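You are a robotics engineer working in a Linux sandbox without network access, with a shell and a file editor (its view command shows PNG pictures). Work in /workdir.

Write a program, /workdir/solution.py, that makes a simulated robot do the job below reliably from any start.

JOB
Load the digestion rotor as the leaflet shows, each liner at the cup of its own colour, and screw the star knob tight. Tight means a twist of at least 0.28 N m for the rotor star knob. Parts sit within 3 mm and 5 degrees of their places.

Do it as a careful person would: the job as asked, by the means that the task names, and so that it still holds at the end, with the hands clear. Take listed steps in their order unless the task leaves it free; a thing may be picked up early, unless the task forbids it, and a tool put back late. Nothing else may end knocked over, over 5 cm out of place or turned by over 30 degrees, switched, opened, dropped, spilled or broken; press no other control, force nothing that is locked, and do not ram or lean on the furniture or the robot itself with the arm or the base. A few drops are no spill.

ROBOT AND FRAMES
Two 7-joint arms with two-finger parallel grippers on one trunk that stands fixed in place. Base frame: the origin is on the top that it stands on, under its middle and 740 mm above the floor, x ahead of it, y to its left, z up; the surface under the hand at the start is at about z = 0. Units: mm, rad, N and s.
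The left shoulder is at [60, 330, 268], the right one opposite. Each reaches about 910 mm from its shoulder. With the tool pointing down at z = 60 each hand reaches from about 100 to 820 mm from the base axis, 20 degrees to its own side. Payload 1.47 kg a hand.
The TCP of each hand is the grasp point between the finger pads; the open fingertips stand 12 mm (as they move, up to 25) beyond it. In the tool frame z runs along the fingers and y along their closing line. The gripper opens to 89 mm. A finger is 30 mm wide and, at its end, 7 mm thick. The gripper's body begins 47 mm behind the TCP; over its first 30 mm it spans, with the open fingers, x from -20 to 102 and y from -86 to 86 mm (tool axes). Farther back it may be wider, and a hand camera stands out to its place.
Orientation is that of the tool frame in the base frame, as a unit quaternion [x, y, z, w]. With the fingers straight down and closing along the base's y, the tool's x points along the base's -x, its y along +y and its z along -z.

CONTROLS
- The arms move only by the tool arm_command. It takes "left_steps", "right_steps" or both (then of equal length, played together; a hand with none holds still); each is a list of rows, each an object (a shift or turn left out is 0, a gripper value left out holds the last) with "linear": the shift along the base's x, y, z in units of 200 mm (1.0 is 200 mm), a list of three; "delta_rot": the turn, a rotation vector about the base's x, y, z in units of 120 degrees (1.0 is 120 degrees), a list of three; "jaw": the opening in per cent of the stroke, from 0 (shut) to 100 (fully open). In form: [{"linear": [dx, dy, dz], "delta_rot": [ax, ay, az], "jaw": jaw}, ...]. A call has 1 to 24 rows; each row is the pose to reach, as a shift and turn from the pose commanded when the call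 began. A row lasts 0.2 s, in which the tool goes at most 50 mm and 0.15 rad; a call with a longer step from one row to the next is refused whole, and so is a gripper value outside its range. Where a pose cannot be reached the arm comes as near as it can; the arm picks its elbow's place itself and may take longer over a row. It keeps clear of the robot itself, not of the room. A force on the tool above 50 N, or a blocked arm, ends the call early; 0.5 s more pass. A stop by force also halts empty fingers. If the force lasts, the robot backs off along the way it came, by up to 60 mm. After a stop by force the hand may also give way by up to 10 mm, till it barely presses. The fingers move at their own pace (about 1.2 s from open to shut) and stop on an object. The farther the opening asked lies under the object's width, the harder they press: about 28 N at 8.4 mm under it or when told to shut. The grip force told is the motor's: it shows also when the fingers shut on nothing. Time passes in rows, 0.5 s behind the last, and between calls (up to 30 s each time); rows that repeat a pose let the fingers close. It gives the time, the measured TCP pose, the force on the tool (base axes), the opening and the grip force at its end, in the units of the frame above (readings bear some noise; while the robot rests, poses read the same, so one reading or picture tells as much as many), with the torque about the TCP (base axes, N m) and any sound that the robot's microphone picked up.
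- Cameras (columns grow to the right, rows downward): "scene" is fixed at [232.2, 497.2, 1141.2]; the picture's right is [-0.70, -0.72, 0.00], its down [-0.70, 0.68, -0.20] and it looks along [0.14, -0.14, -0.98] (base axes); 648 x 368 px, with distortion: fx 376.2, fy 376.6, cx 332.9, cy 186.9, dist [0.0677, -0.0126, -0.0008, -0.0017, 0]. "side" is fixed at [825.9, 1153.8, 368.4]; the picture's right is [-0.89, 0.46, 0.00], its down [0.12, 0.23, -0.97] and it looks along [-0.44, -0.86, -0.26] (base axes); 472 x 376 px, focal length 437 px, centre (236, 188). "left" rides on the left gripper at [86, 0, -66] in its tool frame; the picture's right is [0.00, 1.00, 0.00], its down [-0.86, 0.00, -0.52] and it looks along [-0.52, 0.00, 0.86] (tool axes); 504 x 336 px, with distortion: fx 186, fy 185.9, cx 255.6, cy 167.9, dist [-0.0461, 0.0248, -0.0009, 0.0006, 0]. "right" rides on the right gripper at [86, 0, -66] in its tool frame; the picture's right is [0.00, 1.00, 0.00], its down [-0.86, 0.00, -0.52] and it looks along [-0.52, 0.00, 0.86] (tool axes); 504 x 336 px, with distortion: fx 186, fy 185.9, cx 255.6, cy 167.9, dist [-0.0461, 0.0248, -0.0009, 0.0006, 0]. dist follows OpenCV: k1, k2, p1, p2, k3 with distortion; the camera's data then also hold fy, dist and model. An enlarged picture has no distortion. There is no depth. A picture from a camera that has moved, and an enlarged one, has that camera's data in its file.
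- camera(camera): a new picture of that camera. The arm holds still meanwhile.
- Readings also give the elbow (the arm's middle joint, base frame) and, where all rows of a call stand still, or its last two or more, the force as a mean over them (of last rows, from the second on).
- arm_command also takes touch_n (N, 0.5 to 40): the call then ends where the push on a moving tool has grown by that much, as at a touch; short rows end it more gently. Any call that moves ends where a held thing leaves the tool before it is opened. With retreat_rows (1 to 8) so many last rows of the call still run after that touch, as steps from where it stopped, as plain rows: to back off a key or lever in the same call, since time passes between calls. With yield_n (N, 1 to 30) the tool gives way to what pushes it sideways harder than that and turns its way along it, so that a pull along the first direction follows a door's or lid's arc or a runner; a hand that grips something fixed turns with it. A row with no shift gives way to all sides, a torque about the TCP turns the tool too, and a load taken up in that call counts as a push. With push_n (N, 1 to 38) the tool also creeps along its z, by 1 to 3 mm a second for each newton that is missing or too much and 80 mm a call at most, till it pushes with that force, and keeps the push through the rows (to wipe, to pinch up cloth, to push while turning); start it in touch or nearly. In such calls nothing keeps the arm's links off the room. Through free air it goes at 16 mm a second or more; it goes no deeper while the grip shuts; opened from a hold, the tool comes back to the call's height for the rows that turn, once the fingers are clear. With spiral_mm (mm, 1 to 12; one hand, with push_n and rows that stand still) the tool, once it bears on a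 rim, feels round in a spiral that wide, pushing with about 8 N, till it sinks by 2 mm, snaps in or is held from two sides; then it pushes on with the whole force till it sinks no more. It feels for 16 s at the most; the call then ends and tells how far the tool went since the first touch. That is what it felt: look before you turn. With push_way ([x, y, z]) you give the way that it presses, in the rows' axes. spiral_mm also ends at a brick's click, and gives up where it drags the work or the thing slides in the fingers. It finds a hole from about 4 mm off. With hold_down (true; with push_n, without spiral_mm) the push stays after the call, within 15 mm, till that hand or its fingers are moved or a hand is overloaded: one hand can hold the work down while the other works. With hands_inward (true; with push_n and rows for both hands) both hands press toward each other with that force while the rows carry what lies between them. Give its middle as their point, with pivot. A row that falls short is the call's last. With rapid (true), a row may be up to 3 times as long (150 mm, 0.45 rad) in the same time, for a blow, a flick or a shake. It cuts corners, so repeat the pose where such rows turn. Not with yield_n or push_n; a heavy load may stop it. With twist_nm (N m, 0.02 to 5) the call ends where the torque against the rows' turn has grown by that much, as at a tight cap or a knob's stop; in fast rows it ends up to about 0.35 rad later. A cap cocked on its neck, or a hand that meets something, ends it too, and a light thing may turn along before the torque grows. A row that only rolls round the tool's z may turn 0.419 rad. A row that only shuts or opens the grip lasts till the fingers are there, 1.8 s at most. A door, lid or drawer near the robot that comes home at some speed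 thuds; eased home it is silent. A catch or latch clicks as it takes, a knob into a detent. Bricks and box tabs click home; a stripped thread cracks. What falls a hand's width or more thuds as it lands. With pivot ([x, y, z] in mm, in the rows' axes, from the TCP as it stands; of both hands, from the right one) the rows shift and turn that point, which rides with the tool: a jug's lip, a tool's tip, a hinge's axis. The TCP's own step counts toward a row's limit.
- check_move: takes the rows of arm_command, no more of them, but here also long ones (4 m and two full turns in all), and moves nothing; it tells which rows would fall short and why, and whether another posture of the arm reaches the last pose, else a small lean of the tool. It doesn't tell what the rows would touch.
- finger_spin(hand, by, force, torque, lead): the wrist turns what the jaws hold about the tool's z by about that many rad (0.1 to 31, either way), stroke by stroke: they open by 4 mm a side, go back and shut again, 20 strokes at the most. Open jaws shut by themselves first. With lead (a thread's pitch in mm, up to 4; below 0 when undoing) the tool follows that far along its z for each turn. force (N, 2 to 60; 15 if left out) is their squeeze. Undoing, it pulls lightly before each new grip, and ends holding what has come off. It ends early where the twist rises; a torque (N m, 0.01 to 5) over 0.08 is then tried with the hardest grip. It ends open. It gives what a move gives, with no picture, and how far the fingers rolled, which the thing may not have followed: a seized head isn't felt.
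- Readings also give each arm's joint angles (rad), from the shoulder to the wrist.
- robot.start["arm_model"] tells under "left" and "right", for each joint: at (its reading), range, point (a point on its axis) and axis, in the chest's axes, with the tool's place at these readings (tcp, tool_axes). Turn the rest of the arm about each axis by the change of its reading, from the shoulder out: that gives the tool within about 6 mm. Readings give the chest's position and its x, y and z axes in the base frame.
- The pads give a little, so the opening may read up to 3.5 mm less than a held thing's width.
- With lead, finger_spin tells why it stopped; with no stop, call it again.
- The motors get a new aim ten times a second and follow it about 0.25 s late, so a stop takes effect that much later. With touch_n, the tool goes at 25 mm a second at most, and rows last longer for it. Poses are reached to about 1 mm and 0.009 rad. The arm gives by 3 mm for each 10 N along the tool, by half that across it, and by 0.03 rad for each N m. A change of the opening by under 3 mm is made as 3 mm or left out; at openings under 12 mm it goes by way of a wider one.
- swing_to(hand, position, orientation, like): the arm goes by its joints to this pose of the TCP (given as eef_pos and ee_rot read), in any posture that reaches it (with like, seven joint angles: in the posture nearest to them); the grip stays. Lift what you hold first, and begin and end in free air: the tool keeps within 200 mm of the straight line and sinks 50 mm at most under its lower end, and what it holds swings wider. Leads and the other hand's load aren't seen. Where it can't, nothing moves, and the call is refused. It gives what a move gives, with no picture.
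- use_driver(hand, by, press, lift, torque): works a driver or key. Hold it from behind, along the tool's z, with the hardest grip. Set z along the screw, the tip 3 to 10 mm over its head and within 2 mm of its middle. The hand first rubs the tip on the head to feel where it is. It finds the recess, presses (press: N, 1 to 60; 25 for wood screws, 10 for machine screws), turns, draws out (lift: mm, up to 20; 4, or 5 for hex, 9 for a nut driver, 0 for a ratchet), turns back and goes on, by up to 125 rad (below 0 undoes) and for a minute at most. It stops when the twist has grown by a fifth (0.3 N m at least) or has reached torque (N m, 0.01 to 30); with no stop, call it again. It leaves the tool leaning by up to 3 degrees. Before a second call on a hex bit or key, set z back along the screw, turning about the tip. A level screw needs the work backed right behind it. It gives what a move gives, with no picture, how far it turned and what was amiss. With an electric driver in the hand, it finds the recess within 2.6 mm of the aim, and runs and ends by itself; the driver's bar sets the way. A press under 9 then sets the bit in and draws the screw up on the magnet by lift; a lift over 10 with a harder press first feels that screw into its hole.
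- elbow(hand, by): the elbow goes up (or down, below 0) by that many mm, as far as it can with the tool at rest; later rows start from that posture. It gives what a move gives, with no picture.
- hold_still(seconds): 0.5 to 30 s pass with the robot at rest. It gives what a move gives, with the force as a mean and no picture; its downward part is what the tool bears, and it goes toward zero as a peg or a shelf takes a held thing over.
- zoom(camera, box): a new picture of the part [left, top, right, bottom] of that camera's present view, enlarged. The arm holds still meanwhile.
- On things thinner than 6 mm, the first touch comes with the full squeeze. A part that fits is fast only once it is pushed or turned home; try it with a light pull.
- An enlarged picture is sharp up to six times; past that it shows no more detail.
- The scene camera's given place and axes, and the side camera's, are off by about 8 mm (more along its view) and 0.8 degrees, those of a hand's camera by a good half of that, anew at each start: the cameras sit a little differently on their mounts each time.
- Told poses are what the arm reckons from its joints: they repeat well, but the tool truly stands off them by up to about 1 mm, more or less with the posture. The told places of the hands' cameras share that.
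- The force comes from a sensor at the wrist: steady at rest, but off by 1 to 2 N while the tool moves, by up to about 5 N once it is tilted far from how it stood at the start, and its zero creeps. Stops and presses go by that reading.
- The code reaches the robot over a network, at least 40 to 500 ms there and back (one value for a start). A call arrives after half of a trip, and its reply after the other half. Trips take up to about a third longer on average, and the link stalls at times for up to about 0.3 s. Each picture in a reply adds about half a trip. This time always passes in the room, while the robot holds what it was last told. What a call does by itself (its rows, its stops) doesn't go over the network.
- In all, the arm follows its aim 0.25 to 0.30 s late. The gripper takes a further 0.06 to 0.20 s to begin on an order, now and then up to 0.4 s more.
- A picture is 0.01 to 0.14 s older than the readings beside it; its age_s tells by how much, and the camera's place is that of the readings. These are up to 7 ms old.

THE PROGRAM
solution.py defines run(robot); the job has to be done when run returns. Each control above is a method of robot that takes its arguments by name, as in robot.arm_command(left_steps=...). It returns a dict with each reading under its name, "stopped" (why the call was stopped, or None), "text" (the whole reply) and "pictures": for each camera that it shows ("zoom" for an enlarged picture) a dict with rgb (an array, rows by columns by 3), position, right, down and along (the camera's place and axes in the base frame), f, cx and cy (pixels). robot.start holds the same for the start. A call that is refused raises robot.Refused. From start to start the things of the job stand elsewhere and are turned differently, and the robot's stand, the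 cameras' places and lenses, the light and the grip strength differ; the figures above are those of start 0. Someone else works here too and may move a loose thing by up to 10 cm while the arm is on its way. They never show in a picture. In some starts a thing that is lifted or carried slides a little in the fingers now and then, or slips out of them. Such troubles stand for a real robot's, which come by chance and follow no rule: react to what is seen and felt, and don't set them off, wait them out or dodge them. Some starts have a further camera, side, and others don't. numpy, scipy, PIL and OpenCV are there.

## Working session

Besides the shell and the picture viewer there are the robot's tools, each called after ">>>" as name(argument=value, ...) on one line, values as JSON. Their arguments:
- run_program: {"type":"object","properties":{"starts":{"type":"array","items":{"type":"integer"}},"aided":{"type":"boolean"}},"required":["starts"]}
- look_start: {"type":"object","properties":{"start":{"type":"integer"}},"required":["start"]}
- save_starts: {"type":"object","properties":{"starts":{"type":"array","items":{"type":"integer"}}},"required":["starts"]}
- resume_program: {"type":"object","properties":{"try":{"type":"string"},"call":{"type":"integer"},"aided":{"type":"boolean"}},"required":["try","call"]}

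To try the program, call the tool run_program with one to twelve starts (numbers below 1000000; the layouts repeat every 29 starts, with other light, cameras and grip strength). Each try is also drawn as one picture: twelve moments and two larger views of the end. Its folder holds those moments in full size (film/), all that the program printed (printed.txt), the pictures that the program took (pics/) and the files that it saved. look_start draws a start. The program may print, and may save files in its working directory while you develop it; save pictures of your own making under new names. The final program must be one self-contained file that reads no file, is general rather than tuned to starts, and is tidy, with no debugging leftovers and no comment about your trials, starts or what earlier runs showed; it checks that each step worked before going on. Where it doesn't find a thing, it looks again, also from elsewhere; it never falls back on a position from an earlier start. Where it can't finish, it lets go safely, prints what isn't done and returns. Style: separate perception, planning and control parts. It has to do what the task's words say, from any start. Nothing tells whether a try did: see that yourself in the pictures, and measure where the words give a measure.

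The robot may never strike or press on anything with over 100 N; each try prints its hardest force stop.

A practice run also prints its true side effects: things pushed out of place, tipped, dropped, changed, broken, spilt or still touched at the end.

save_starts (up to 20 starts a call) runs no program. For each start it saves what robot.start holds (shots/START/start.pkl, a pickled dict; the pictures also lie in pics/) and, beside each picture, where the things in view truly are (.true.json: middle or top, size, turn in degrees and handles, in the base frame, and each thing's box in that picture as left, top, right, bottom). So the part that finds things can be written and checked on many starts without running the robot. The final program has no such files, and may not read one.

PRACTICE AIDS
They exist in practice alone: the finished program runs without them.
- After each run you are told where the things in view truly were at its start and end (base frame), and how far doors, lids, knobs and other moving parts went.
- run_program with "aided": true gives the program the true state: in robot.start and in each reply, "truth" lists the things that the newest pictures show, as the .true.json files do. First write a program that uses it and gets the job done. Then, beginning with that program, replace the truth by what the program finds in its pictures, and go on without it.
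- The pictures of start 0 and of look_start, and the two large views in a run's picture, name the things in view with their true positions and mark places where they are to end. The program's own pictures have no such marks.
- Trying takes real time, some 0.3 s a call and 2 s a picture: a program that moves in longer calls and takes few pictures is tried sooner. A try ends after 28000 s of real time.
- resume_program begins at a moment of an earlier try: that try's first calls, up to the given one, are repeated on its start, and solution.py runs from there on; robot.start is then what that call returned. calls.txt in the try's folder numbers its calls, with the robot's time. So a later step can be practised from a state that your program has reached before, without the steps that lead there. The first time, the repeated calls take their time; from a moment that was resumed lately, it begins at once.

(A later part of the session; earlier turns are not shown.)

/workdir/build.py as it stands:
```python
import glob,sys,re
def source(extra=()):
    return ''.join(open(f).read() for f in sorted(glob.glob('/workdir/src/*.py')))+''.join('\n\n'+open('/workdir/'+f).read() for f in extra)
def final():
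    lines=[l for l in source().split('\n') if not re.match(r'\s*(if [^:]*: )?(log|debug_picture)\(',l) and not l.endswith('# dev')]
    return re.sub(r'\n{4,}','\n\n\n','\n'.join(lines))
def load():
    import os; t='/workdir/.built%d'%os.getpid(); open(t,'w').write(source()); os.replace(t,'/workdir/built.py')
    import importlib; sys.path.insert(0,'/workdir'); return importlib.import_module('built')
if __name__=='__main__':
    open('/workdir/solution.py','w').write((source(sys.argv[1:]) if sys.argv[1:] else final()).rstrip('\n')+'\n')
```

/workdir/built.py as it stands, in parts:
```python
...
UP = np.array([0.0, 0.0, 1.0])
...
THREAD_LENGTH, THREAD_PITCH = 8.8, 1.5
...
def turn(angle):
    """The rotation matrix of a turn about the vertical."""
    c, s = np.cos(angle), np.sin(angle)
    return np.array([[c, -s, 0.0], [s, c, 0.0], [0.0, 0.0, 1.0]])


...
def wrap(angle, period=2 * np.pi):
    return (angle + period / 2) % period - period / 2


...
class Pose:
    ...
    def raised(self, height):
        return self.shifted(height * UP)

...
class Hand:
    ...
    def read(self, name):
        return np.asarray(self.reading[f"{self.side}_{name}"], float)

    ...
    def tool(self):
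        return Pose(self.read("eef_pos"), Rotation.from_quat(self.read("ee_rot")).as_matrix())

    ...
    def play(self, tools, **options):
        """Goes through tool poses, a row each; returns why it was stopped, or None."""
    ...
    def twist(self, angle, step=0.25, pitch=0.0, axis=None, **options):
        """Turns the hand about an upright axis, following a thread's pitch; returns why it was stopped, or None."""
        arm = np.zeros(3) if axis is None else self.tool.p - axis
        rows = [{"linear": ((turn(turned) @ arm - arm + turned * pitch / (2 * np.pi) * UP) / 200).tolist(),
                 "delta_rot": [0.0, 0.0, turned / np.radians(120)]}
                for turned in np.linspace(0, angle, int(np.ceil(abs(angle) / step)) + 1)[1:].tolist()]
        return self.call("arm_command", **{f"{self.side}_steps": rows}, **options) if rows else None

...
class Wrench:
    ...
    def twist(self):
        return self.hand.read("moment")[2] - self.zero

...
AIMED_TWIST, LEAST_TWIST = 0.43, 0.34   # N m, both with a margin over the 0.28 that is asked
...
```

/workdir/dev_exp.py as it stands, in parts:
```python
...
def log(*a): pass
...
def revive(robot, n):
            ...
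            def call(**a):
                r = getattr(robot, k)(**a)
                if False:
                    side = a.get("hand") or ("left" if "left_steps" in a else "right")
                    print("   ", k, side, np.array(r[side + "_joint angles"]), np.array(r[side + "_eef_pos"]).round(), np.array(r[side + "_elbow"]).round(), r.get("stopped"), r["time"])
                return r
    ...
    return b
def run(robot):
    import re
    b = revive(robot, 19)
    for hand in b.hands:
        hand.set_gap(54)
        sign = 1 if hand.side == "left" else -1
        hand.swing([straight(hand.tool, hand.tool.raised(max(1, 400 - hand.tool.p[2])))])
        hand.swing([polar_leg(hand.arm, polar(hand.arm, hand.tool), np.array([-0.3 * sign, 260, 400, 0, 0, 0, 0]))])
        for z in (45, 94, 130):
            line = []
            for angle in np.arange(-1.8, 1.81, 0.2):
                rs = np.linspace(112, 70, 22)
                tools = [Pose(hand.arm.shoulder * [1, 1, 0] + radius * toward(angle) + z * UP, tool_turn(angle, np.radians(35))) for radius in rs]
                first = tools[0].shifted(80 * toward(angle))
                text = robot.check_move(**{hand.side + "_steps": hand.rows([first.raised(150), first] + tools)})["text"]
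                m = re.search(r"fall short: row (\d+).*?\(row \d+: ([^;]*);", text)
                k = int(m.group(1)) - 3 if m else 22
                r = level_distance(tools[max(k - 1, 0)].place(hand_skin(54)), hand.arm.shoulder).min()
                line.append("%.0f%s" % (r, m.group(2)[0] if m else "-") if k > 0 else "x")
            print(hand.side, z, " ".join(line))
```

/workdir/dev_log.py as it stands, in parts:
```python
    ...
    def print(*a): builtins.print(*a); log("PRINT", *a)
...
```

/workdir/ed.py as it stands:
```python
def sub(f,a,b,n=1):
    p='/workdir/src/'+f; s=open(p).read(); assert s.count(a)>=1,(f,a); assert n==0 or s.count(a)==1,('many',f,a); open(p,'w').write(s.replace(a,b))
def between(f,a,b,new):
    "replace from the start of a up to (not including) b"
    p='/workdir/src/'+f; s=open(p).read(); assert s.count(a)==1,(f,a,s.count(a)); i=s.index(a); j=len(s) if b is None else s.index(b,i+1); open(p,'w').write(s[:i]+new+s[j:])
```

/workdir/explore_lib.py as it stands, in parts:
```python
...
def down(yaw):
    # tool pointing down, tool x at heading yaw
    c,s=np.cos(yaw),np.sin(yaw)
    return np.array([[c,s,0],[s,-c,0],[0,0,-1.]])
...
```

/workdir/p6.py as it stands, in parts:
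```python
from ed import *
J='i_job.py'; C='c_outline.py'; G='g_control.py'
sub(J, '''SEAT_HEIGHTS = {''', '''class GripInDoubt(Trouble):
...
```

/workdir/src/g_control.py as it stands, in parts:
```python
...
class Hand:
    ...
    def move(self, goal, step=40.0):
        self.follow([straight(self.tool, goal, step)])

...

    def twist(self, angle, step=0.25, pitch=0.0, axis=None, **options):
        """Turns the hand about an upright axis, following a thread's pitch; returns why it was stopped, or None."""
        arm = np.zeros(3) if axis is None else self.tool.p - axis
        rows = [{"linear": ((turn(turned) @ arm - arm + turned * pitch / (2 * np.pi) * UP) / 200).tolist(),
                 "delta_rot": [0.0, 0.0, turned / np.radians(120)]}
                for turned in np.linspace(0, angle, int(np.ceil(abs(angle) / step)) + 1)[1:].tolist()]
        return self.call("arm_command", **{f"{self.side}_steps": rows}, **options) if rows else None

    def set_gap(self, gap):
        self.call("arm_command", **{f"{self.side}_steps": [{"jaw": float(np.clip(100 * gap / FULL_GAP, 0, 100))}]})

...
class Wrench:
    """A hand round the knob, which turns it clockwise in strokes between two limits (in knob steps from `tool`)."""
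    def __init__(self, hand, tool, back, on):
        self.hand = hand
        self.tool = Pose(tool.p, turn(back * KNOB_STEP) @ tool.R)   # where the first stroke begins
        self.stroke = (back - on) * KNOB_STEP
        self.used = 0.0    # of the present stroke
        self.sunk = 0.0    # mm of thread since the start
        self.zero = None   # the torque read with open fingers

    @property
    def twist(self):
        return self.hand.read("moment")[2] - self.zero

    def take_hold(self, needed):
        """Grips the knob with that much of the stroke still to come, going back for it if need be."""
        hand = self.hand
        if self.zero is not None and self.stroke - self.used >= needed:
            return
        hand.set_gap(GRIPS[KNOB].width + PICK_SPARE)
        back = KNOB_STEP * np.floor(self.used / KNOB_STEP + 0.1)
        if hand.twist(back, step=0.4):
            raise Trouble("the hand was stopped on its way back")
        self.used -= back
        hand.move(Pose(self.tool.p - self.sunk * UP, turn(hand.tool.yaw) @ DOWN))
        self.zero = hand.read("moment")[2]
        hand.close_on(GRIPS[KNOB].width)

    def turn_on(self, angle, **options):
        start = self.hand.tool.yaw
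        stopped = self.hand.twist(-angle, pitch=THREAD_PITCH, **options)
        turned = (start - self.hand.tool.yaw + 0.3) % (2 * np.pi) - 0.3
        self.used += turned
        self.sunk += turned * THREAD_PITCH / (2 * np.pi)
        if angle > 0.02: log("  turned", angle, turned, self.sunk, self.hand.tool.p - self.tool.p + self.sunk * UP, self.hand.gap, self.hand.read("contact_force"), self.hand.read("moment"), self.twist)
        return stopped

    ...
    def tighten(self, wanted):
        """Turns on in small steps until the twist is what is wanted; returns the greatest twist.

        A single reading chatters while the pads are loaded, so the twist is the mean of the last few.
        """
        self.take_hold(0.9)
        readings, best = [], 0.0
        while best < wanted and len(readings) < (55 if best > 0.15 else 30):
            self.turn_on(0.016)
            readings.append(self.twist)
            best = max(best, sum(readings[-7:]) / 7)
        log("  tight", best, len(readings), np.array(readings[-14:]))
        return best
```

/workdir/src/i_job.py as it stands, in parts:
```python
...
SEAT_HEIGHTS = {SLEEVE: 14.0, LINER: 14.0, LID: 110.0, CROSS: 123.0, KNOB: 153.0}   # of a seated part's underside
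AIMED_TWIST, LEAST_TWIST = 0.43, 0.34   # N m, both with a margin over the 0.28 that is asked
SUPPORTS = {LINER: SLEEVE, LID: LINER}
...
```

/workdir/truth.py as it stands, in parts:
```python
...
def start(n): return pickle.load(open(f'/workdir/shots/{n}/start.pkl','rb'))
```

```bash
cd /workdir && python3 - <<'E'
s=open('dev_exp.py').read()
s=s[:s.index('def run(robot):')]
s+='''def run(robot):
    b = revive(robot, 27)
    hand = b.hands[0]
    PUSH = float(open("/workdir/exp_arg.txt").read())
    def yaws(r):
        t = {x["name"]: x for x in r.get("truth") or []}
        return [round(t[n]["yaw"], 1) if n in t else None for n in ("digestion rotor", "rotor star knob")]
    print(yaws(robot.start), hand.read("moment"), hand.read("contact_force"), list(robot.start["pictures"]))
    if PUSH: hand.play([hand.tool.raised(-PUSH * 0.3)] * 2)
    y0 = hand.tool.yaw
    for i in range(46):
        hand.twist(-0.016, pitch=THREAD_PITCH)
        m, f = hand.read("moment"), hand.read("contact_force")
        line = "%2d %5.1f %s %s %.1f" % (i, np.degrees(wrap(hand.tool.yaw - y0)), m, f, hand.gap)
        if i % 4 == 1:
            line += str(yaws(robot.zoom(camera="left", box=[150, 100, 360, 240]))); hand.call("hold_still", seconds=1.0); line += " still %.2f" % hand.read("moment")[2]
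        print(line)
'''
open('dev_exp.py','w').write(s)
E
echo 0 > exp_arg.txt; python3 build.py dev_exp.py
```

```text
(no output)
```

>>> resume_program(try="041_start143", call=419, aided=true)

```text
start 143: the program ran to its end; ended at 763 s after 70 calls; force stops 0; side effects: dr knob is still touched; picture: runs/042_start143/film.png
truly, at the start (base frame, mm): digestion rotor middle [258.0, 253.0, 84.0], turned -42.0 degrees; pressure sleeve middle [475.0, 236.0, 42.0], turned -29.0 degrees; red banded liner middle [205.0, -140.0, 52.0], turned -137.0 degrees; liner lid middle [282.0, 81.0, 14.0], turned -112.0 degrees; pressure sleeve middle [451.0, 405.0, 42.0], turned 83.0 degrees; yellow banded liner middle [180.0, 106.0, 52.0], turned 103.0 degrees; liner lid middle [367.0, 159.0, 14.0], turned -73.0 degrees; pressure sleeve middle [587.0, 252.0, 42.0], turned -141.0 degrees; green banded liner middle [314.0, 14.0, 52.0], turned -71.0 degrees; liner lid middle [458.0, 311.0, 14.0], turned 124.0 degrees; pressure sleeve middle [611.0, 354.0, 42.0], turned -98.0 degrees; blue banded liner middle [62.0, 128.0, 52.0], turned 32.0 degrees; liner lid middle [445.0, 144.0, 14.0], turned -45.0 degrees; rotor clamping cross middle [554.0, 476.0, 15.0], turned 56.0 degrees; rotor star knob middle [207.0, -59.0, 11.0], turned 123.0 degrees; leaflet middle [550.0, -21.0, 133.0], turned -136.0 degrees
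truly, at the end (base frame, mm): digestion rotor middle [258.0, 253.0, 84.0], turned -56.0 degrees; pressure sleeve middle [314.0, 242.0, 56.0], turned -30.0 degrees; red banded liner middle [202.0, 263.0, 66.0], turned 51.0 degrees; liner lid middle [247.0, 199.0, 124.0], turned -114.0 degrees; pressure sleeve middle [203.0, 263.0, 56.0], turned -38.0 degrees; yellow banded liner middle [247.0, 199.0, 66.0], turned 91.0 degrees; liner lid middle [203.0, 263.0, 124.0], turned -154.0 degrees; pressure sleeve middle [269.0, 308.0, 56.0], turned -83.0 degrees; green banded liner middle [314.0, 242.0, 66.0], turned -50.0 degrees; liner lid middle [269.0, 308.0, 124.0], turned 124.0 degrees; pressure sleeve middle [247.0, 199.0, 56.0], turned 171.0 degrees; blue banded liner middle [268.0, 308.0, 66.0], turned 175.0 degrees; liner lid middle [314.0, 242.0, 124.0], turned -46.0 degrees; rotor clamping cross middle [259.0, 253.0, 138.0], turned 34.0 degrees; rotor star knob middle [258.0, 253.0, 164.0], turned -174.0 degrees; leaflet middle [550.0, -21.0, 133.0], turned -136.0 degrees
2
 2  -2.3 [ 0.37  0.14 -0.11] [ 4.3 -2.9  0. ] 41.5
 3  -3.2 [ 0.5   0.35 -0.04] [ 4.1 -3.   0. ] 41.5
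 4  -4.3 [0.01 0.35 0.16] [1.3 1.1 0.3] 41.5
 5  -5.0 [-0.43 -0.17  0.15] [-1.7  2.2  0.2] 41.5[-42.0, -139.0] still 0.14
 6  -6.0 [-0.18 -0.28  0.16] [-1.9 -0.4  0.1] 41.5
 7  -7.0 [-0.01 -0.13  0.12] [-0.4 -0.9  0.1] 41.5
 8  -7.8 [ 0.01 -0.04 -0.06] [ 4.5 -3.4 -2.9] 41.5
 9  -8.8 [ 0.6   0.35 -0.06] [ 3.9 -2.8 -0.1] 41.5[-42.0, -143.0] still -0.10
10  -9.6 [ 0.59  0.27 -0.08] [ 4.1 -2.7 -1. ] 41.5
11 -10.5 [ 0.02 -0.19  0.08] [ 0.6 -4.  -0.8] 42.0
12 -11.2 [-0.27 -0.26  0.21] [-2.4  0.6  0.3] 42.0
13 -12.3 [0.35 0.36 0.28] [ 2.6 -1.8  0.3] 42.0[-42.0, -146.0] still 0.07
14 -13.2 [ 0.54  0.26 -0.08] [ 4.1 -2.5 -1.4] 42.0
15 -14.0 [ 0.06 -0.09 -0.1 ] [ 3.8 -3.1 -3.3] 42.0
16 -14.8 [-0.57 -0.14  0.27] [-0.7  1.9  0.3] 42.0
17 -15.8 [0.55 0.31 0.09] [ 1.4 -0.2 -0.5] 42.0[-43.0, -149.0] still -0.02
18 -16.8 [-0.01  0.21  0.05] [ 3.9  5.  -2. ] 42.0
19 -17.6 [-0.25 -0.35  0.19] [-1.3  1.  -0.2] 42.0
20 -18.7 [0.71 0.28 0.07] [ 2.4 -1.9 -0.7] 42.0
21 -19.6 [-0.58 -0.16  0.4 ] [-2.1  2.4 -0.1] 42.0[-44.0, -153.0] still 0.39
22 -20.6 [0.19 0.3  0.26] [ 1.7 -0.1 -0.2] 42.0
23 -21.3 [ 0.44  0.1  -0.18] [ 2.1 -2.5 -1.9] 42.0
24 -22.0 [-0.58 -0.22  0.35] [-2.3  1.7  0.1] 42.0
25 -23.3 [ 0.03 -0.06  0.2 ] [ 1.9 -2.9 -2.6] 42.0[-45.0, -157.0] still -0.16
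26 -24.1 [-0.44 -0.15  0.54] [-1.5  2.8  0.1] 42.0
27 -24.8 [0.54 0.12 0.35] [ 0.6 -0.3 -0.1] 42.0
28 -25.6 [-0.54 -0.22  0.54] [-0.9  0.9 -0.1] 42.0
29 -26.4 [-0.02  0.18  0.32] [ 1.8 -1.6 -1.1] 42.0[-45.0, -159.0] still 0.08
30 -27.6 [0.33 0.07 0.41] [ 2.5 -1.7 -4.2] 42.0
31 -28.7 [-0.61  0.    0.48] [-0.4  0.8 -4.3] 42.0
32 -29.7 [-0.59 -0.09  0.22] [-3.   0.2 -4.4] 42.0
33 -30.7 [ 0.59 -0.01  0.27] [ 2.3 -1.3 -5.4] 42.0[-48.0, -164.0] still 0.01
34 -31.4 [-0.33  0.11  0.29] [ 1.4  0.7 -6.7] 42.0
35 -32.3 [-0.44  0.11  0.2 ] [ 2.3  0.3 -7.2] 42.0
36 -33.2 [0.   0.14 0.33] [ 2.4 -0.3 -7.3] 42.0
37 -34.4 [-0.62  0.03  0.32] [-2.   1.7 -4.6] 42.0[-52.0, -167.0] still -0.10
38 -35.2 [-0.66 -0.11  0.52] [-0.4  1.7 -3.1] 42.0
39 -35.8 [-0.01  0.11  0.26] [ 2.4 -0.5 -6. ] 42.0
40 -36.7 [-0.58  0.    0.48] [-0.8  0.9 -2.1] 42.0
41 -37.6 [0.4  0.11 0.05] [ 1.9 -2.6 -4. ] 42.0[-54.0, -170.0] still 0.46
42 -38.2 [-0.38 -0.07  0.62] [-0.3  0.1 -3.1] 42.0
43 -39.6 [0.22 0.02 0.7 ] [-0.1 -1.  -3.4] 42.0
44 -40.3 [-0.3  -0.11  0.68] [-0.4 -1.3 -2.7] 42.0
45 -41.3 [0.36 0.05 0.07] [ 1.1 -3.  -4.3] 42.0[-56.0, -174.0] still 0.48
```

```bash
cd /workdir && sed -i 's|PUSH = float(open("/workdir/exp_arg.txt").read())|PUSH = 10.0|; s|range(46)|range(38)|' dev_exp.py && python3 build.py dev_exp.py
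```

```text
(no output)
```

>>> resume_program(try="041_start143", call=419, aided=true)

```text
start 143: the program ran to its end; ended at 755 s after 59 calls; force stops 0; side effects: dr knob is still touched; picture: runs/043_start143/film.png
truly, at the start (base frame, mm): digestion rotor middle [258.0, 253.0, 84.0], turned -42.0 degrees; pressure sleeve middle [475.0, 236.0, 42.0], turned -29.0 degrees; red banded liner middle [205.0, -140.0, 52.0], turned -137.0 degrees; liner lid middle [282.0, 81.0, 14.0], turned -112.0 degrees; pressure sleeve middle [451.0, 405.0, 42.0], turned 83.0 degrees; yellow banded liner middle [180.0, 106.0, 52.0], turned 103.0 degrees; liner lid middle [367.0, 159.0, 14.0], turned -73.0 degrees; pressure sleeve middle [587.0, 252.0, 42.0], turned -141.0 degrees; green banded liner middle [314.0, 14.0, 52.0], turned -71.0 degrees; liner lid middle [458.0, 311.0, 14.0], turned 124.0 degrees; pressure sleeve middle [611.0, 354.0, 42.0], turned -98.0 degrees; blue banded liner middle [62.0, 128.0, 52.0], turned 32.0 degrees; liner lid middle [445.0, 144.0, 14.0], turned -45.0 degrees; rotor clamping cross middle [554.0, 476.0, 15.0], turned 56.0 degrees; rotor star knob middle [207.0, -59.0, 11.0], turned 123.0 degrees; leaflet middle [550.0, -21.0, 133.0], turned -136.0 degrees
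truly, at the end (base frame, mm): digestion rotor middle [258.0, 253.0, 84.0], turned -43.0 degrees; pressure sleeve middle [315.0, 255.0, 56.0], turned -17.0 degrees; red banded liner middle [202.0, 251.0, 66.0], turned 64.0 degrees; liner lid middle [260.0, 198.0, 124.0], turned -101.0 degrees; pressure sleeve middle [202.0, 251.0, 56.0], turned -25.0 degrees; yellow banded liner middle [259.0, 198.0, 66.0], turned 103.0 degrees; liner lid middle [202.0, 251.0, 124.0], turned -141.0 degrees; pressure sleeve middle [256.0, 309.0, 56.0], turned -70.0 degrees; green banded liner middle [315.0, 255.0, 66.0], turned -37.0 degrees; liner lid middle [256.0, 309.0, 124.0], turned 136.0 degrees; pressure sleeve middle [260.0, 198.0, 56.0], turned -177.0 degrees; blue banded liner middle [256.0, 309.0, 66.0], turned -172.0 degrees; liner lid middle [315.0, 255.0, 124.0], turned -33.0 degrees; rotor clamping cross middle [259.0, 253.0, 138.0], turned 47.0 degrees; rotor star knob middle [258.0, 253.0, 164.0], turned -164.0 degrees; leaflet middle [550.0, -21.0, 133.0], turned -136.0 degrees
[-42.0, -134.0] [ 0.44  0.46 -0.02] [ 4.  -1.6  0. ] []
 0  -0.6 [0.08 0.42 0.11] [-0.7  2.   4.5] 41.5
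 1  -1.6 [-0.23 -0.34  0.03] [-5.7  1.6  5.8] 41.5[-42.0, -136.0] still 0.08
 2  -2.5 [-0.08 -0.3  -0.08] [-3.5 -0.4  4.9] 41.5
 3  -3.3 [-0.09  0.22  0.16] [-2.7  2.   6.1] 41.5
 4  -4.3 [ 0.06 -0.25 -0.13] [-1.1 -2.   2.1] 41.5
 5  -5.2 [ 0.2  -0.11 -0.14] [ 0.2 -2.2  1.8] 41.5[-42.0, -139.0] still 0.14
 6  -6.3 [ 0.25 -0.04 -0.14] [ 2.5 -2.6  0. ] 41.5
 7  -7.3 [0.47 0.39 0.09] [ 4.6 -1.4  0.1] 41.5
 8  -8.2 [-0.43 -0.17  0.15] [-2.3  2.3  2.2] 41.5
 9  -9.0 [-0.15  0.22  0.23] [-0.1  2.2  1.4] 41.5[-42.0, -143.0] still 0.19
10  -9.9 [ 0.49  0.34 -0.01] [ 4.7 -2.9  0.3] 41.5
11 -10.9 [-0.16 -0.32  0.07] [-1.2 -0.8  0.2] 41.5
12 -11.7 [0.62 0.42 0.08] [ 4.2 -3.1  0.1] 41.5
13 -12.6 [ 0.12 -0.2  -0.05] [ 1.2 -4.1  0.1] 41.5[-42.0, -146.0] still 0.16
14 -13.3 [ 0.58  0.32 -0.02] [ 4.2 -3.1  0.3] 41.5
15 -14.2 [ 0.56  0.34 -0.06] [ 0.9 -3.1  0.3] 42.0
16 -15.1 [0.4  0.38 0.24] [ 1.6 -0.1  0.2] 42.0
17 -16.1 [-0.5  -0.08  0.39] [-1.5  2.7  0.2] 42.0[-42.0, -149.0] still -0.22
18 -17.1 [ 0.31  0.12 -0.27] [ 1.6 -2.8  0. ] 42.0
19 -17.8 [ 0.47  0.18 -0.16] [ 2.5 -3.1  0.1] 42.0
20 -18.6 [-0.58 -0.2   0.36] [-3.   2.2 -0.2] 42.0
21 -19.6 [-0.52 -0.22  0.32] [-2.2  1.1 -0.2] 42.0[-42.0, -153.0] still 0.30
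22 -20.3 [0.63 0.3  0.34] [ 2.5 -2.2  0.2] 42.0
23 -21.4 [-0.4  -0.19  0.53] [-2.2  0.9  0.1] 42.0
24 -22.1 [-0.23 -0.18  0.58] [-1.6  0.6  0. ] 42.0
25 -23.1 [-0.46 -0.13  0.59] [-0.6  0.5  0.1] 42.0[-43.0, -156.0] still 0.06
26 -23.8 [0.3  0.22 0.22] [ 2.2 -1.9  0.2] 42.0
27 -24.6 [0.29 0.19 0.26] [ 1.2 -1.1  0. ] 42.0
28 -25.9 [-0.09 -0.17  0.52] [0.4 0.4 0.2] 42.0
29 -26.3 [-0.18  0.14  0.63] [ 1.5 -1.2 -0.2] 42.0[-43.0, -158.0] still 0.07
30 -27.3 [0.27 0.11 0.4 ] [ 0.9 -1.4 -0.3] 42.0
31 -28.1 [0.38 0.12 0.62] [ 0.6 -2.4 -0.1] 42.0
32 -29.1 [0.15 0.12 0.54] [ 1.4 -1.8 -0.8] 42.5
33 -30.3 [-0.16 -0.06  0.69] [ 1.2 -0.5 -2.2] 42.5[-43.0, -162.0] still 0.50
34 -30.9 [ 0.08 -0.01  0.8 ] [ 1.2 -0.9 -3.7] 42.5
35 -31.8 [ 0.01 -0.01  0.69] [ 0.3 -1.7 -3. ] 42.5
36 -32.7 [-0.03  0.02  0.76] [ 0.6 -0.7 -3.3] 42.5
37 -33.5 [0.05 0.04 0.75] [-3.4 -0.5  0.1] 42.8[-43.0, -163.0] still 0.49
```

```bash
cd /workdir && python3 - <<'E'
from ed import *
sub('g_control.py','''    def twist(self, angle, step=0.25, pitch=0.0, axis=None, **options):
        """Turns the hand about an upright axis, following a thread's pitch; returns why it was stopped, or None."""
        arm = np.zeros(3) if axis is None else self.tool.p - axis
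        rows = [{"linear": ((turn(turned) @ arm - arm + turned * pitch / (2 * np.pi) * UP) / 200).tolist(),
''','''    def twist(self, angle, step=0.25, sink=0.0, axis=None, **options):
        """Turns the hand about an upright axis while it goes down by `sink`; returns why it was stopped, or None."""
        arm = np.zeros(3) if axis is None else self.tool.p - axis
        rows = [{"linear": ((turn(turned) @ arm - arm - sink * turned / angle * UP) / 200).tolist(),
''')
sub('g_control.py','''        self.zero = None   # the torque read with open fingers

    @property
    def twist(self):
        return self.hand.read("moment")[2] - self.zero
''','''        self.zero = None   # the torque and force read with open fingers

    def sense(self):
        """The twist on the knob, and the force that presses it down."""
        return np.array([self.hand.read("moment")[2], self.hand.read("contact_force")[2]]) - self.zero
''')
sub('g_control.py','''        self.zero = hand.read("moment")[2]
''','''        self.zero = hand.read("moment")[2], hand.read("contact_force")[2]
''')
sub('g_control.py','''    def turn_on(self, angle, **options):
        start = self.hand.tool.yaw
        stopped = self.hand.twist(-angle, pitch=THREAD_PITCH, **options)
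''','''    def turn_on(self, angle, press=0.0, **options):
        """Turns the knob on, following its thread and going down by `press` more; returns why it was stopped, or None."""
        start = self.hand.tool.yaw
        stopped = self.hand.twist(-angle, sink=angle * THREAD_PITCH / (2 * np.pi) + press, **options)
''')
sub('g_control.py','self.hand.read("moment"), self.twist)','self.hand.read("moment"), self.sense())')
between('g_control.py','''        A single reading chatters''',None,'''        A single reading chatters while the pads are loaded, so the twist is the mean of the last few.
        The hand bears down a little, since only the rotor's grip on the table holds against the twist.
        """
        self.take_hold(0.9)
        readings, best, pressed = [], 0.0, 0.0
        while best < wanted and len(readings) < (45 if best > 0.15 else 30):
            press = np.clip(0.1 * (2.0 - self.sense()[1]), 0.0, min(0.5, 4.0 - pressed))
            self.turn_on(0.016, press)
            pressed += press
            readings.append(self.sense()[0])
            best = max(best, sum(readings[-7:]) / 7)
        log("  tight", best, len(readings), pressed, self.sense(), np.array(readings[-14:]))
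        return best
''')
s=open('dev_exp.py').read()
s=s[:s.index('def run(robot):')]
s+='''def log(*a): print(*a)
def run(robot):
    b = revive(robot, 27)
    hand = b.hands[0]
    w = Wrench(hand, hand.tool, 0, -5); w.zero = 0.0, 0.0
    on = w.turn_on
    def spy(*a): on(*a); print("%.2f %.1f" % tuple(w.sense()), end=" | ")
    w.turn_on = spy
    w.tighten(AIMED_TWIST)
    hand.set_gap(56); hand.move(hand.tool.raised(60))
'''
open('dev_exp.py','w').write(s)
E
python3 build.py dev_exp.py; grep -B1 "tight " runs/040_start151/log.txt runs/041_start146/log.txt | cut -c1-170
```

```text
runs/040_start151/log.txt-419   turned 2.42 0.04 8.41 [ 0.07  0.73 -0.27] 42.00 [ 0.6 -0.6 -1.8] [ 0.07 -0.02 -0.1 ] -0.08
runs/040_start151/log.txt:458   tight 0.43 39 [0.42 0.16 0.37 0.2  0.23 0.1  0.19 0.32 0.38 0.41 0.56 0.48 0.49 0.4 ]
--
runs/041_start146/log.txt-453 gripped 42.00 25.3 [ 3.2  1.  -0.3]
runs/041_start146/log.txt:484   tight 0.46 31 [0.33 0.22 0.38 0.44 0.47 0.38 0.08 0.51 0.17 0.3  0.59 0.63 0.51 0.48]
```

>>> resume_program(try="041_start143", call=419)

```text
start 143: the program ran to its end; ended at 727 s after 31 calls; force stops 0; side effects: none; picture: runs/044_start143/film.png
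truly, at the start (base frame, mm): digestion rotor middle [258.0, 253.0, 84.0], turned -42.0 degrees; pressure sleeve middle [475.0, 236.0, 42.0], turned -29.0 degrees; red banded liner middle [205.0, -140.0, 52.0], turned -137.0 degrees; liner lid middle [282.0, 81.0, 14.0], turned -112.0 degrees; pressure sleeve middle [451.0, 405.0, 42.0], turned 83.0 degrees; yellow banded liner middle [180.0, 106.0, 52.0], turned 103.0 degrees; liner lid middle [367.0, 159.0, 14.0], turned -73.0 degrees; pressure sleeve middle [587.0, 252.0, 42.0], turned -141.0 degrees; green banded liner middle [314.0, 14.0, 52.0], turned -71.0 degrees; liner lid middle [458.0, 311.0, 14.0], turned 124.0 degrees; pressure sleeve middle [611.0, 354.0, 42.0], turned -98.0 degrees; blue banded liner middle [62.0, 128.0, 52.0], turned 32.0 degrees; liner lid middle [445.0, 144.0, 14.0], turned -45.0 degrees; rotor clamping cross middle [554.0, 476.0, 15.0], turned 56.0 degrees; rotor star knob middle [207.0, -59.0, 11.0], turned 123.0 degrees; leaflet middle [550.0, -21.0, 133.0], turned -136.0 degrees
truly, at the end (base frame, mm): digestion rotor middle [258.0, 253.0, 84.0], turned -42.0 degrees; pressure sleeve middle [315.0, 255.0, 56.0], turned -16.0 degrees; red banded liner middle [202.0, 250.0, 66.0], turned 64.0 degrees; liner lid middle [260.0, 197.0, 124.0], turned -100.0 degrees; pressure sleeve middle [202.0, 250.0, 56.0], turned -25.0 degrees; yellow banded liner middle [260.0, 198.0, 66.0], turned 104.0 degrees; liner lid middle [202.0, 250.0, 124.0], turned -140.0 degrees; pressure sleeve middle [255.0, 309.0, 56.0], turned -69.0 degrees; green banded liner middle [315.0, 255.0, 66.0], turned -37.0 degrees; liner lid middle [256.0, 309.0, 124.0], turned 137.0 degrees; pressure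 sleeve middle [260.0, 197.0, 56.0], turned -176.0 degrees; blue banded liner middle [255.0, 309.0, 66.0], turned -171.0 degrees; liner lid middle [315.0, 255.0, 124.0], turned -32.0 degrees; rotor clamping cross middle [259.0, 253.0, 138.0], turned 47.0 degrees; rotor star knob middle [258.0, 253.0, 164.0], turned -158.0 degrees; leaflet middle [550.0, -21.0, 133.0], turned -136.0 degrees
-0.09 0.1 | 0.01 -0.1 | 0.04 1.6 | 0.05 0.2 | -0.12 -0.2 | 0.06 0.0 | -0.04 -0.1 | 0.16 0.0 | 0.19 1.9 | 0.20 0.2 | -0.09 0.1 | 0.24 0.2 | -0.12 0.1 | 0.29 0.5 | 0.05 0.0 | 0.01 0.1 | 0.27 0.4 | 0.38 1.7 | 0.36 0.4 | 0.05 0.2 | 0.04 -0.1 | 0.20 -0.1 | 0.43 0.0 | 0.32 0.1 | 0.48 0.8 | 0.58 0.8 | 0.41 0.2 | 0.54 1.2 | 0.70 0.1 |   tight 0.4942857142857143 29 4.0 [0.7 0.1] [0.01 0.27 0.38 0.36 0.05 0.04 0.2  0.43 0.32 0.48 0.58 0.41 0.54 0.7 ]
```

```bash
cd /workdir && sed -i 's/^AIMED_TWIST, LEAST_TWIST = 0.43, 0.34/AIMED_TWIST, LEAST_TWIST = 0.45, 0.36/' src/i_job.py && python3 build.py && awk 'length>120' solution.py | wc -l; awk 'length>125 {print FILENAME":"FNR": "length": "$0}' solution.py; python3 -m pyflakes solution.py 2>&1 | head; python3 -m pycodestyle --version
```

```text
49
solution.py:199: 130:         return self.turned(spin(np.pi * self.pose.R[:, 1])) if self.kind is SLEEVE and self.pose.R[:, 2] @ direction < 0 else self
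solution.py:464: 137: FLANKS = {SLEEVE: ((20.0, 4, 80),), LINER: ((16.0, 6, 99),), LID: ((9.0, 14, 25), (12.6, 2.5, 7), (18.0, 9, 12))}   # radius, bottom, top
solution.py:476: 136:         return ([arc(radius, z, int(count * min(0.15 + 1.6 * endwise(z), 0.35 + 0.65 * endwise(z)))) for radius, z, count in RIMS[kind]]
solution.py:477: 128:                 + [flanks(radius, bottom, top, int((top - bottom) / spacing) + 2, eye) for radius, bottom, top in FLANKS[kind]])
solution.py:613: 126:     """The pose of a thing to a fraction of a pixel, from a guess within a mm. The slack is in `frame`, or else in its own."""
solution.py:631: 131:     `riders` are the things on it, in its frame. Returns the thing where it truly stands, and the median misfit of its edges in mm.
solution.py:662: 127:     found = max(found, settle(picture, rotor, carried(rotor.pose, riders), 120.0, any_yaw=True), key=lambda thing: thing.score)
solution.py:695: 130:         other = max((slide_to_fit(picture, part.shifted(-10 * UP), others, 18.0, 1.5, [spin(tilt * closing) @ turn(twist)], plane)
solution.py:898: 127:     return same if same.score > 0.65 else max(same, settle_fallen(picture, part, others, reach), key=lambda found: found.score)
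solution.py:971: 129:     links = [(x, side * (gap / 2 + y), 14.0, -70, tip - z) for x in (-6, 6) for side in (-1, 1) for y, z in ((13, 30), (30, 50))]
solution.py:999: 129:         return self.without(*(thing for thing in self.things if thing.kind in kinds and level_distance(thing.pose.p, spot) < 10))
solution.py:1082: 134:         """For each tool pose, how far the arm and `skin` keep from the room and (but for the fingertips) the table; and its slack."""
solution.py:1090: 139:         foot = np.maximum(level_distance(points, self.shoulder + [self.FOOT[0], 0, 0]) - self.COLUMN_RADIUS, points[..., 2] - self.FOOT[1])
solution.py:1145: 129:             part = Thing(held.kind, Pose(np.zeros(3), spin([0.0, side * tilt, 0.0]) @ turn(np.pi / 2 - heading(held.pose.R[1]))))
solution.py:1181: 128:             rests = (rest for rest in rests_of(held_by(tool, part), girth + RELEASE_SPARE) if within_reach(arm, rest[1], spots))
solution.py:1246: 130:         if arm.posture(np.array([tool.p for tool in tools]), np.array([tool.R for tool in tools]))[1].min() < min(*slacks, 0) - 5:
solution.py:1596: 129:         """How far over its seat a part is let go: a liner slides the last bit, since fingers can't follow it into its sleeve."""
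solution.py:1610: 130:         return part.pose.tilt < 0.1 and level_distance(part.pose.p, self.pose.p) < 5 and -5 < part.pose.p[2] - self.pose.p[2] < 13
solution.py:1674: 143:         worth -= 0.2 * np.maximum(np.abs(level_distance(spots, arm.shoulder) - 430) - 110, 0) + 0.03 * level_distance(spots, self.rotor.pose.p)
solution.py:1772: 133:             rotor, colours = Thing(ROTOR, pose @ Pose.standing(0, 0, yaw=quarter * np.pi / 2)), colours[quarter:] + colours[:quarter]
solution.py:1945: 131:         """Ranks (worth, tool pose) pairs anew: a second try is to differ from the first, in lean or hand if the arm fell short."""
solution.py:1970: 134:         styles = [(12 * abs(lean) + 9 * grip.depths.index(depth), lean, depth) for lean in np.radians(LEANS) for depth in grip.depths]
solution.py:2031: 133:         """Takes a part for an empty seat. Before that it stands up what has fallen, and moves what is in the way or badly placed."""
solution.py:2042: 133:             plan = self.righting_plan() or self.best_plan(seat, [part for part in parts if part.stands]) or self.clearing_plan(parts)
solution.py:2063: 145:             tools = [plan.tool.shifted(part.pose.p - planned.pose.p) if not part.kind.period else part.pose @ planned.pose.inverse() @ plan.tool]
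solution.py:2080: 129:         """Comes down on a part from straight above, with a look just over it (and beside it, if it stands), and closes on it."""
solution.py:2120: 129:         """A tool pose that leaves the held part on the table, as upright as may be, where a good grip is to be had if it can."""
solution.py:2126: 137:                 options = put_poses(hand.arm, room, rest.inverse(), gap, Pose.standing(*spot), ANY_TURN[::4 if lying else 1], OVER_PARTS)
python3.13: No module named pyflakes
python3.13: No module named pycodestyle
```

```bash
cd /workdir && grep -n -E '^.{121,}$' src/*.py | grep -v -E '^\S+\s*(if [^:]*: )?(log|debug_picture)\(' | grep -v '# dev$'
```

```text
src/a_head.py:199:        return self.turned(spin(np.pi * self.pose.R[:, 1])) if self.kind is SLEEVE and self.pose.R[:, 2] @ direction < 0 else self
src/c_outline.py:23:FLANKS = {SLEEVE: ((20.0, 4, 80),), LINER: ((16.0, 6, 99),), LID: ((9.0, 14, 25), (12.6, 2.5, 7), (18.0, 9, 12))}   # radius, bottom, top
src/c_outline.py:35:        return ([arc(radius, z, int(count * min(0.15 + 1.6 * endwise(z), 0.35 + 0.65 * endwise(z)))) for radius, z, count in RIMS[kind]]
src/c_outline.py:36:                + [flanks(radius, bottom, top, int((top - bottom) / spacing) + 2, eye) for radius, bottom, top in FLANKS[kind]])
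src/c_outline.py:43:        return top if unit(eye)[2] > 0.5 else top + [lobes(20.2, 1.7, 7, 80), arc(10.0, 0, 30), flanks(20.2, 8, 20, 8, eye)]
src/c_outline.py:65:            blocked |= (first < last) & (np.linalg.norm(offset + nearest[:, None] * ray[:, :2], axis=1) < radius - shrink)
src/c_outline.py:95:    return edge_scores(picture, thing.pose, points, tangents, shifts, step) if len(points) >= 20 else np.zeros(len(shifts))
src/c_outline.py:172:    """The pose of a thing to a fraction of a pixel, from a guess within a mm. The slack is in `frame`, or else in its own."""
src/c_outline.py:177:        points, edges, normals, scale = nearest_edges(picture, replace(thing, pose=nudged(frame, x) @ within), others, width)
src/c_outline.py:190:    `riders` are the things on it, in its frame. Returns the thing where it truly stands, and the median misfit of its edges in mm.
src/c_outline.py:221:    found = max(found, settle(picture, rotor, carried(rotor.pose, riders), 120.0, any_yaw=True), key=lambda thing: thing.score)
src/c_outline.py:254:        other = max((slide_to_fit(picture, part.shifted(-10 * UP), others, 18.0, 1.5, [spin(tilt * closing) @ turn(twist)], plane)
src/c_outline.py:271:    """How well edges of these things show where the part would hide them, up to 1. Where they do, the part isn't there."""
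src/c_outline.py:322:            right = {"brown": (12 < hue) & (hue < 44) & (saturation > 0.35), "white": (saturation < 0.25) & (light > 0.85),
src/c_outline.py:443:        turns = [spin(part.pose.R @ vector) for vector in itertools.product((-angle, 0, angle), (-angle, 0, angle), twists)]
src/c_outline.py:444:        part = max((slide_to_fit(picture, part.shifted(depth * unit(part.middle - eye)), others, reach, step, turns, across)
src/c_outline.py:457:    return same if same.score > 0.65 else max(same, settle_fallen(picture, part, others, reach), key=lambda found: found.score)
src/e_planning.py:73:    links = [(x, side * (gap / 2 + y), 14.0, -70, tip - z) for x in (-6, 6) for side in (-1, 1) for y, z in ((13, 30), (30, 50))]
src/e_planning.py:101:        return self.without(*(thing for thing in self.things if thing.kind in kinds and level_distance(thing.pose.p, spot) < 10))
src/e_planning.py:184:        """For each tool pose, how far the arm and `skin` keep from the room and (but for the fingertips) the table; and its slack."""
src/e_planning.py:192:        foot = np.maximum(level_distance(points, self.shoulder + [self.FOOT[0], 0, 0]) - self.COLUMN_RADIUS, points[..., 2] - self.FOOT[1])
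src/e_planning.py:209:    slack = np.min([arm.posture(np.array([tool.p + height * UP for tool in tools]), np.array([tool.R for tool in tools]))[1]
src/e_planning.py:225:    grips = list(itertools.product(yaws, [1.0] if abs(lean) < 0.3 else [1.0, 0.55, 0.1] if part.kind.long else [1.0, 0.55]))
src/e_planning.py:247:            part = Thing(held.kind, Pose(np.zeros(3), spin([0.0, side * tilt, 0.0]) @ turn(np.pi / 2 - heading(held.pose.R[1]))))
src/e_planning.py:283:            rests = (rest for rest in rests_of(held_by(tool, part), girth + RELEASE_SPARE) if within_reach(arm, rest[1], spots))
src/e_planning.py:348:        if arm.posture(np.array([tool.p for tool in tools]), np.array([tool.R for tool in tools]))[1].min() < min(*slacks, 0) - 5:
src/g_control.py:59:        return skin if self.held is None else np.vstack([skin, thing_skin(self.held), thing_skin(self.held) + [0, 0, 15]])
src/g_control.py:101:            stopped = self.call("arm_command", **{f"{self.side}_steps": self.rows([tools[i] for i in indices])}, **options)
src/g_control.py:226:        """Turns the knob on, following its thread and going down by `press` more; returns why it was stopped, or None."""
src/i_job.py:61:        """How far over its seat a part is let go: a liner slides the last bit, since fingers can't follow it into its sleeve."""
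src/i_job.py:75:        return part.pose.tilt < 0.1 and level_distance(part.pose.p, self.pose.p) < 5 and -5 < part.pose.p[2] - self.pose.p[2] < 13
src/i_job.py:139:        worth -= 0.2 * np.maximum(np.abs(level_distance(spots, arm.shoulder) - 430) - 110, 0) + 0.03 * level_distance(spots, self.rotor.pose.p)
src/i_job.py:238:            rotor, colours = Thing(ROTOR, pose @ Pose.standing(0, 0, yaw=quarter * np.pi / 2)), colours[quarter:] + colours[:quarter]
src/i_job.py:300:            if not any(part.kind is kind for part in self.lost) or perched and level_distance(spot, self.rotor.pose.p) > 150:
src/i_job.py:346:        """Looks round the spots where parts were lost and then, if `far`, all over the table, until all parts are known."""
src/i_job.py:420:        """Ranks (worth, tool pose) pairs anew: a second try is to differ from the first, in lean or hand if the arm fell short."""
src/i_job.py:445:        styles = [(12 * abs(lean) + 9 * grip.depths.index(depth), lean, depth) for lean in np.radians(LEANS) for depth in grip.depths]
src/i_job.py:458:        """The best way to take one of these standing parts, with the arm nearer to the rotor if that does well; or None."""
src/i_job.py:467:        return self.untried_first(hand, righting_poses(hand.arm, room, part, spare, self.bench.free_spots(hand.arm, room)))
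src/i_job.py:506:        """Takes a part for an empty seat. Before that it stands up what has fallen, and moves what is in the way or badly placed."""
src/i_job.py:517:            plan = self.righting_plan() or self.best_plan(seat, [part for part in parts if part.stands]) or self.clearing_plan(parts)
src/i_job.py:539:            tools = [plan.tool.shifted(part.pose.p - planned.pose.p) if not part.kind.period else part.pose @ planned.pose.inverse() @ plan.tool]
src/i_job.py:557:        """Comes down on a part from straight above, with a look just over it (and beside it, if it stands), and closes on it."""
src/i_job.py:599:        """A tool pose that leaves the held part on the table, as upright as may be, where a good grip is to be had if it can."""
src/i_job.py:605:                options = put_poses(hand.arm, room, rest.inverse(), gap, Pose.standing(*spot), ANY_TURN[::4 if lying else 1], OVER_PARTS)
src/i_job.py:726:            touched |= hand.feel_down(tool.raised(free - (0.0 if seat.kind is LINER and free > 2 else 5.0)), edges, touch)
src/i_job.py:739:            hand.twist(max(free_turns(hand.arm, bench.room(), hand.tool)[1] * KNOB_STEP, -4.5), axis=place.p, push_n=5.0)
src/i_job.py:755:                if seen.score > (SURE if seat.kind is KNOB else 0.75) or seen.score > 0.5 and coloured_like(picture, seen):
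src/i_job.py:791:        seen = max((settle(picture, guess, screens, 4.5, any_yaw=True) for guess in guesses), key=lambda thing: thing.score)
```

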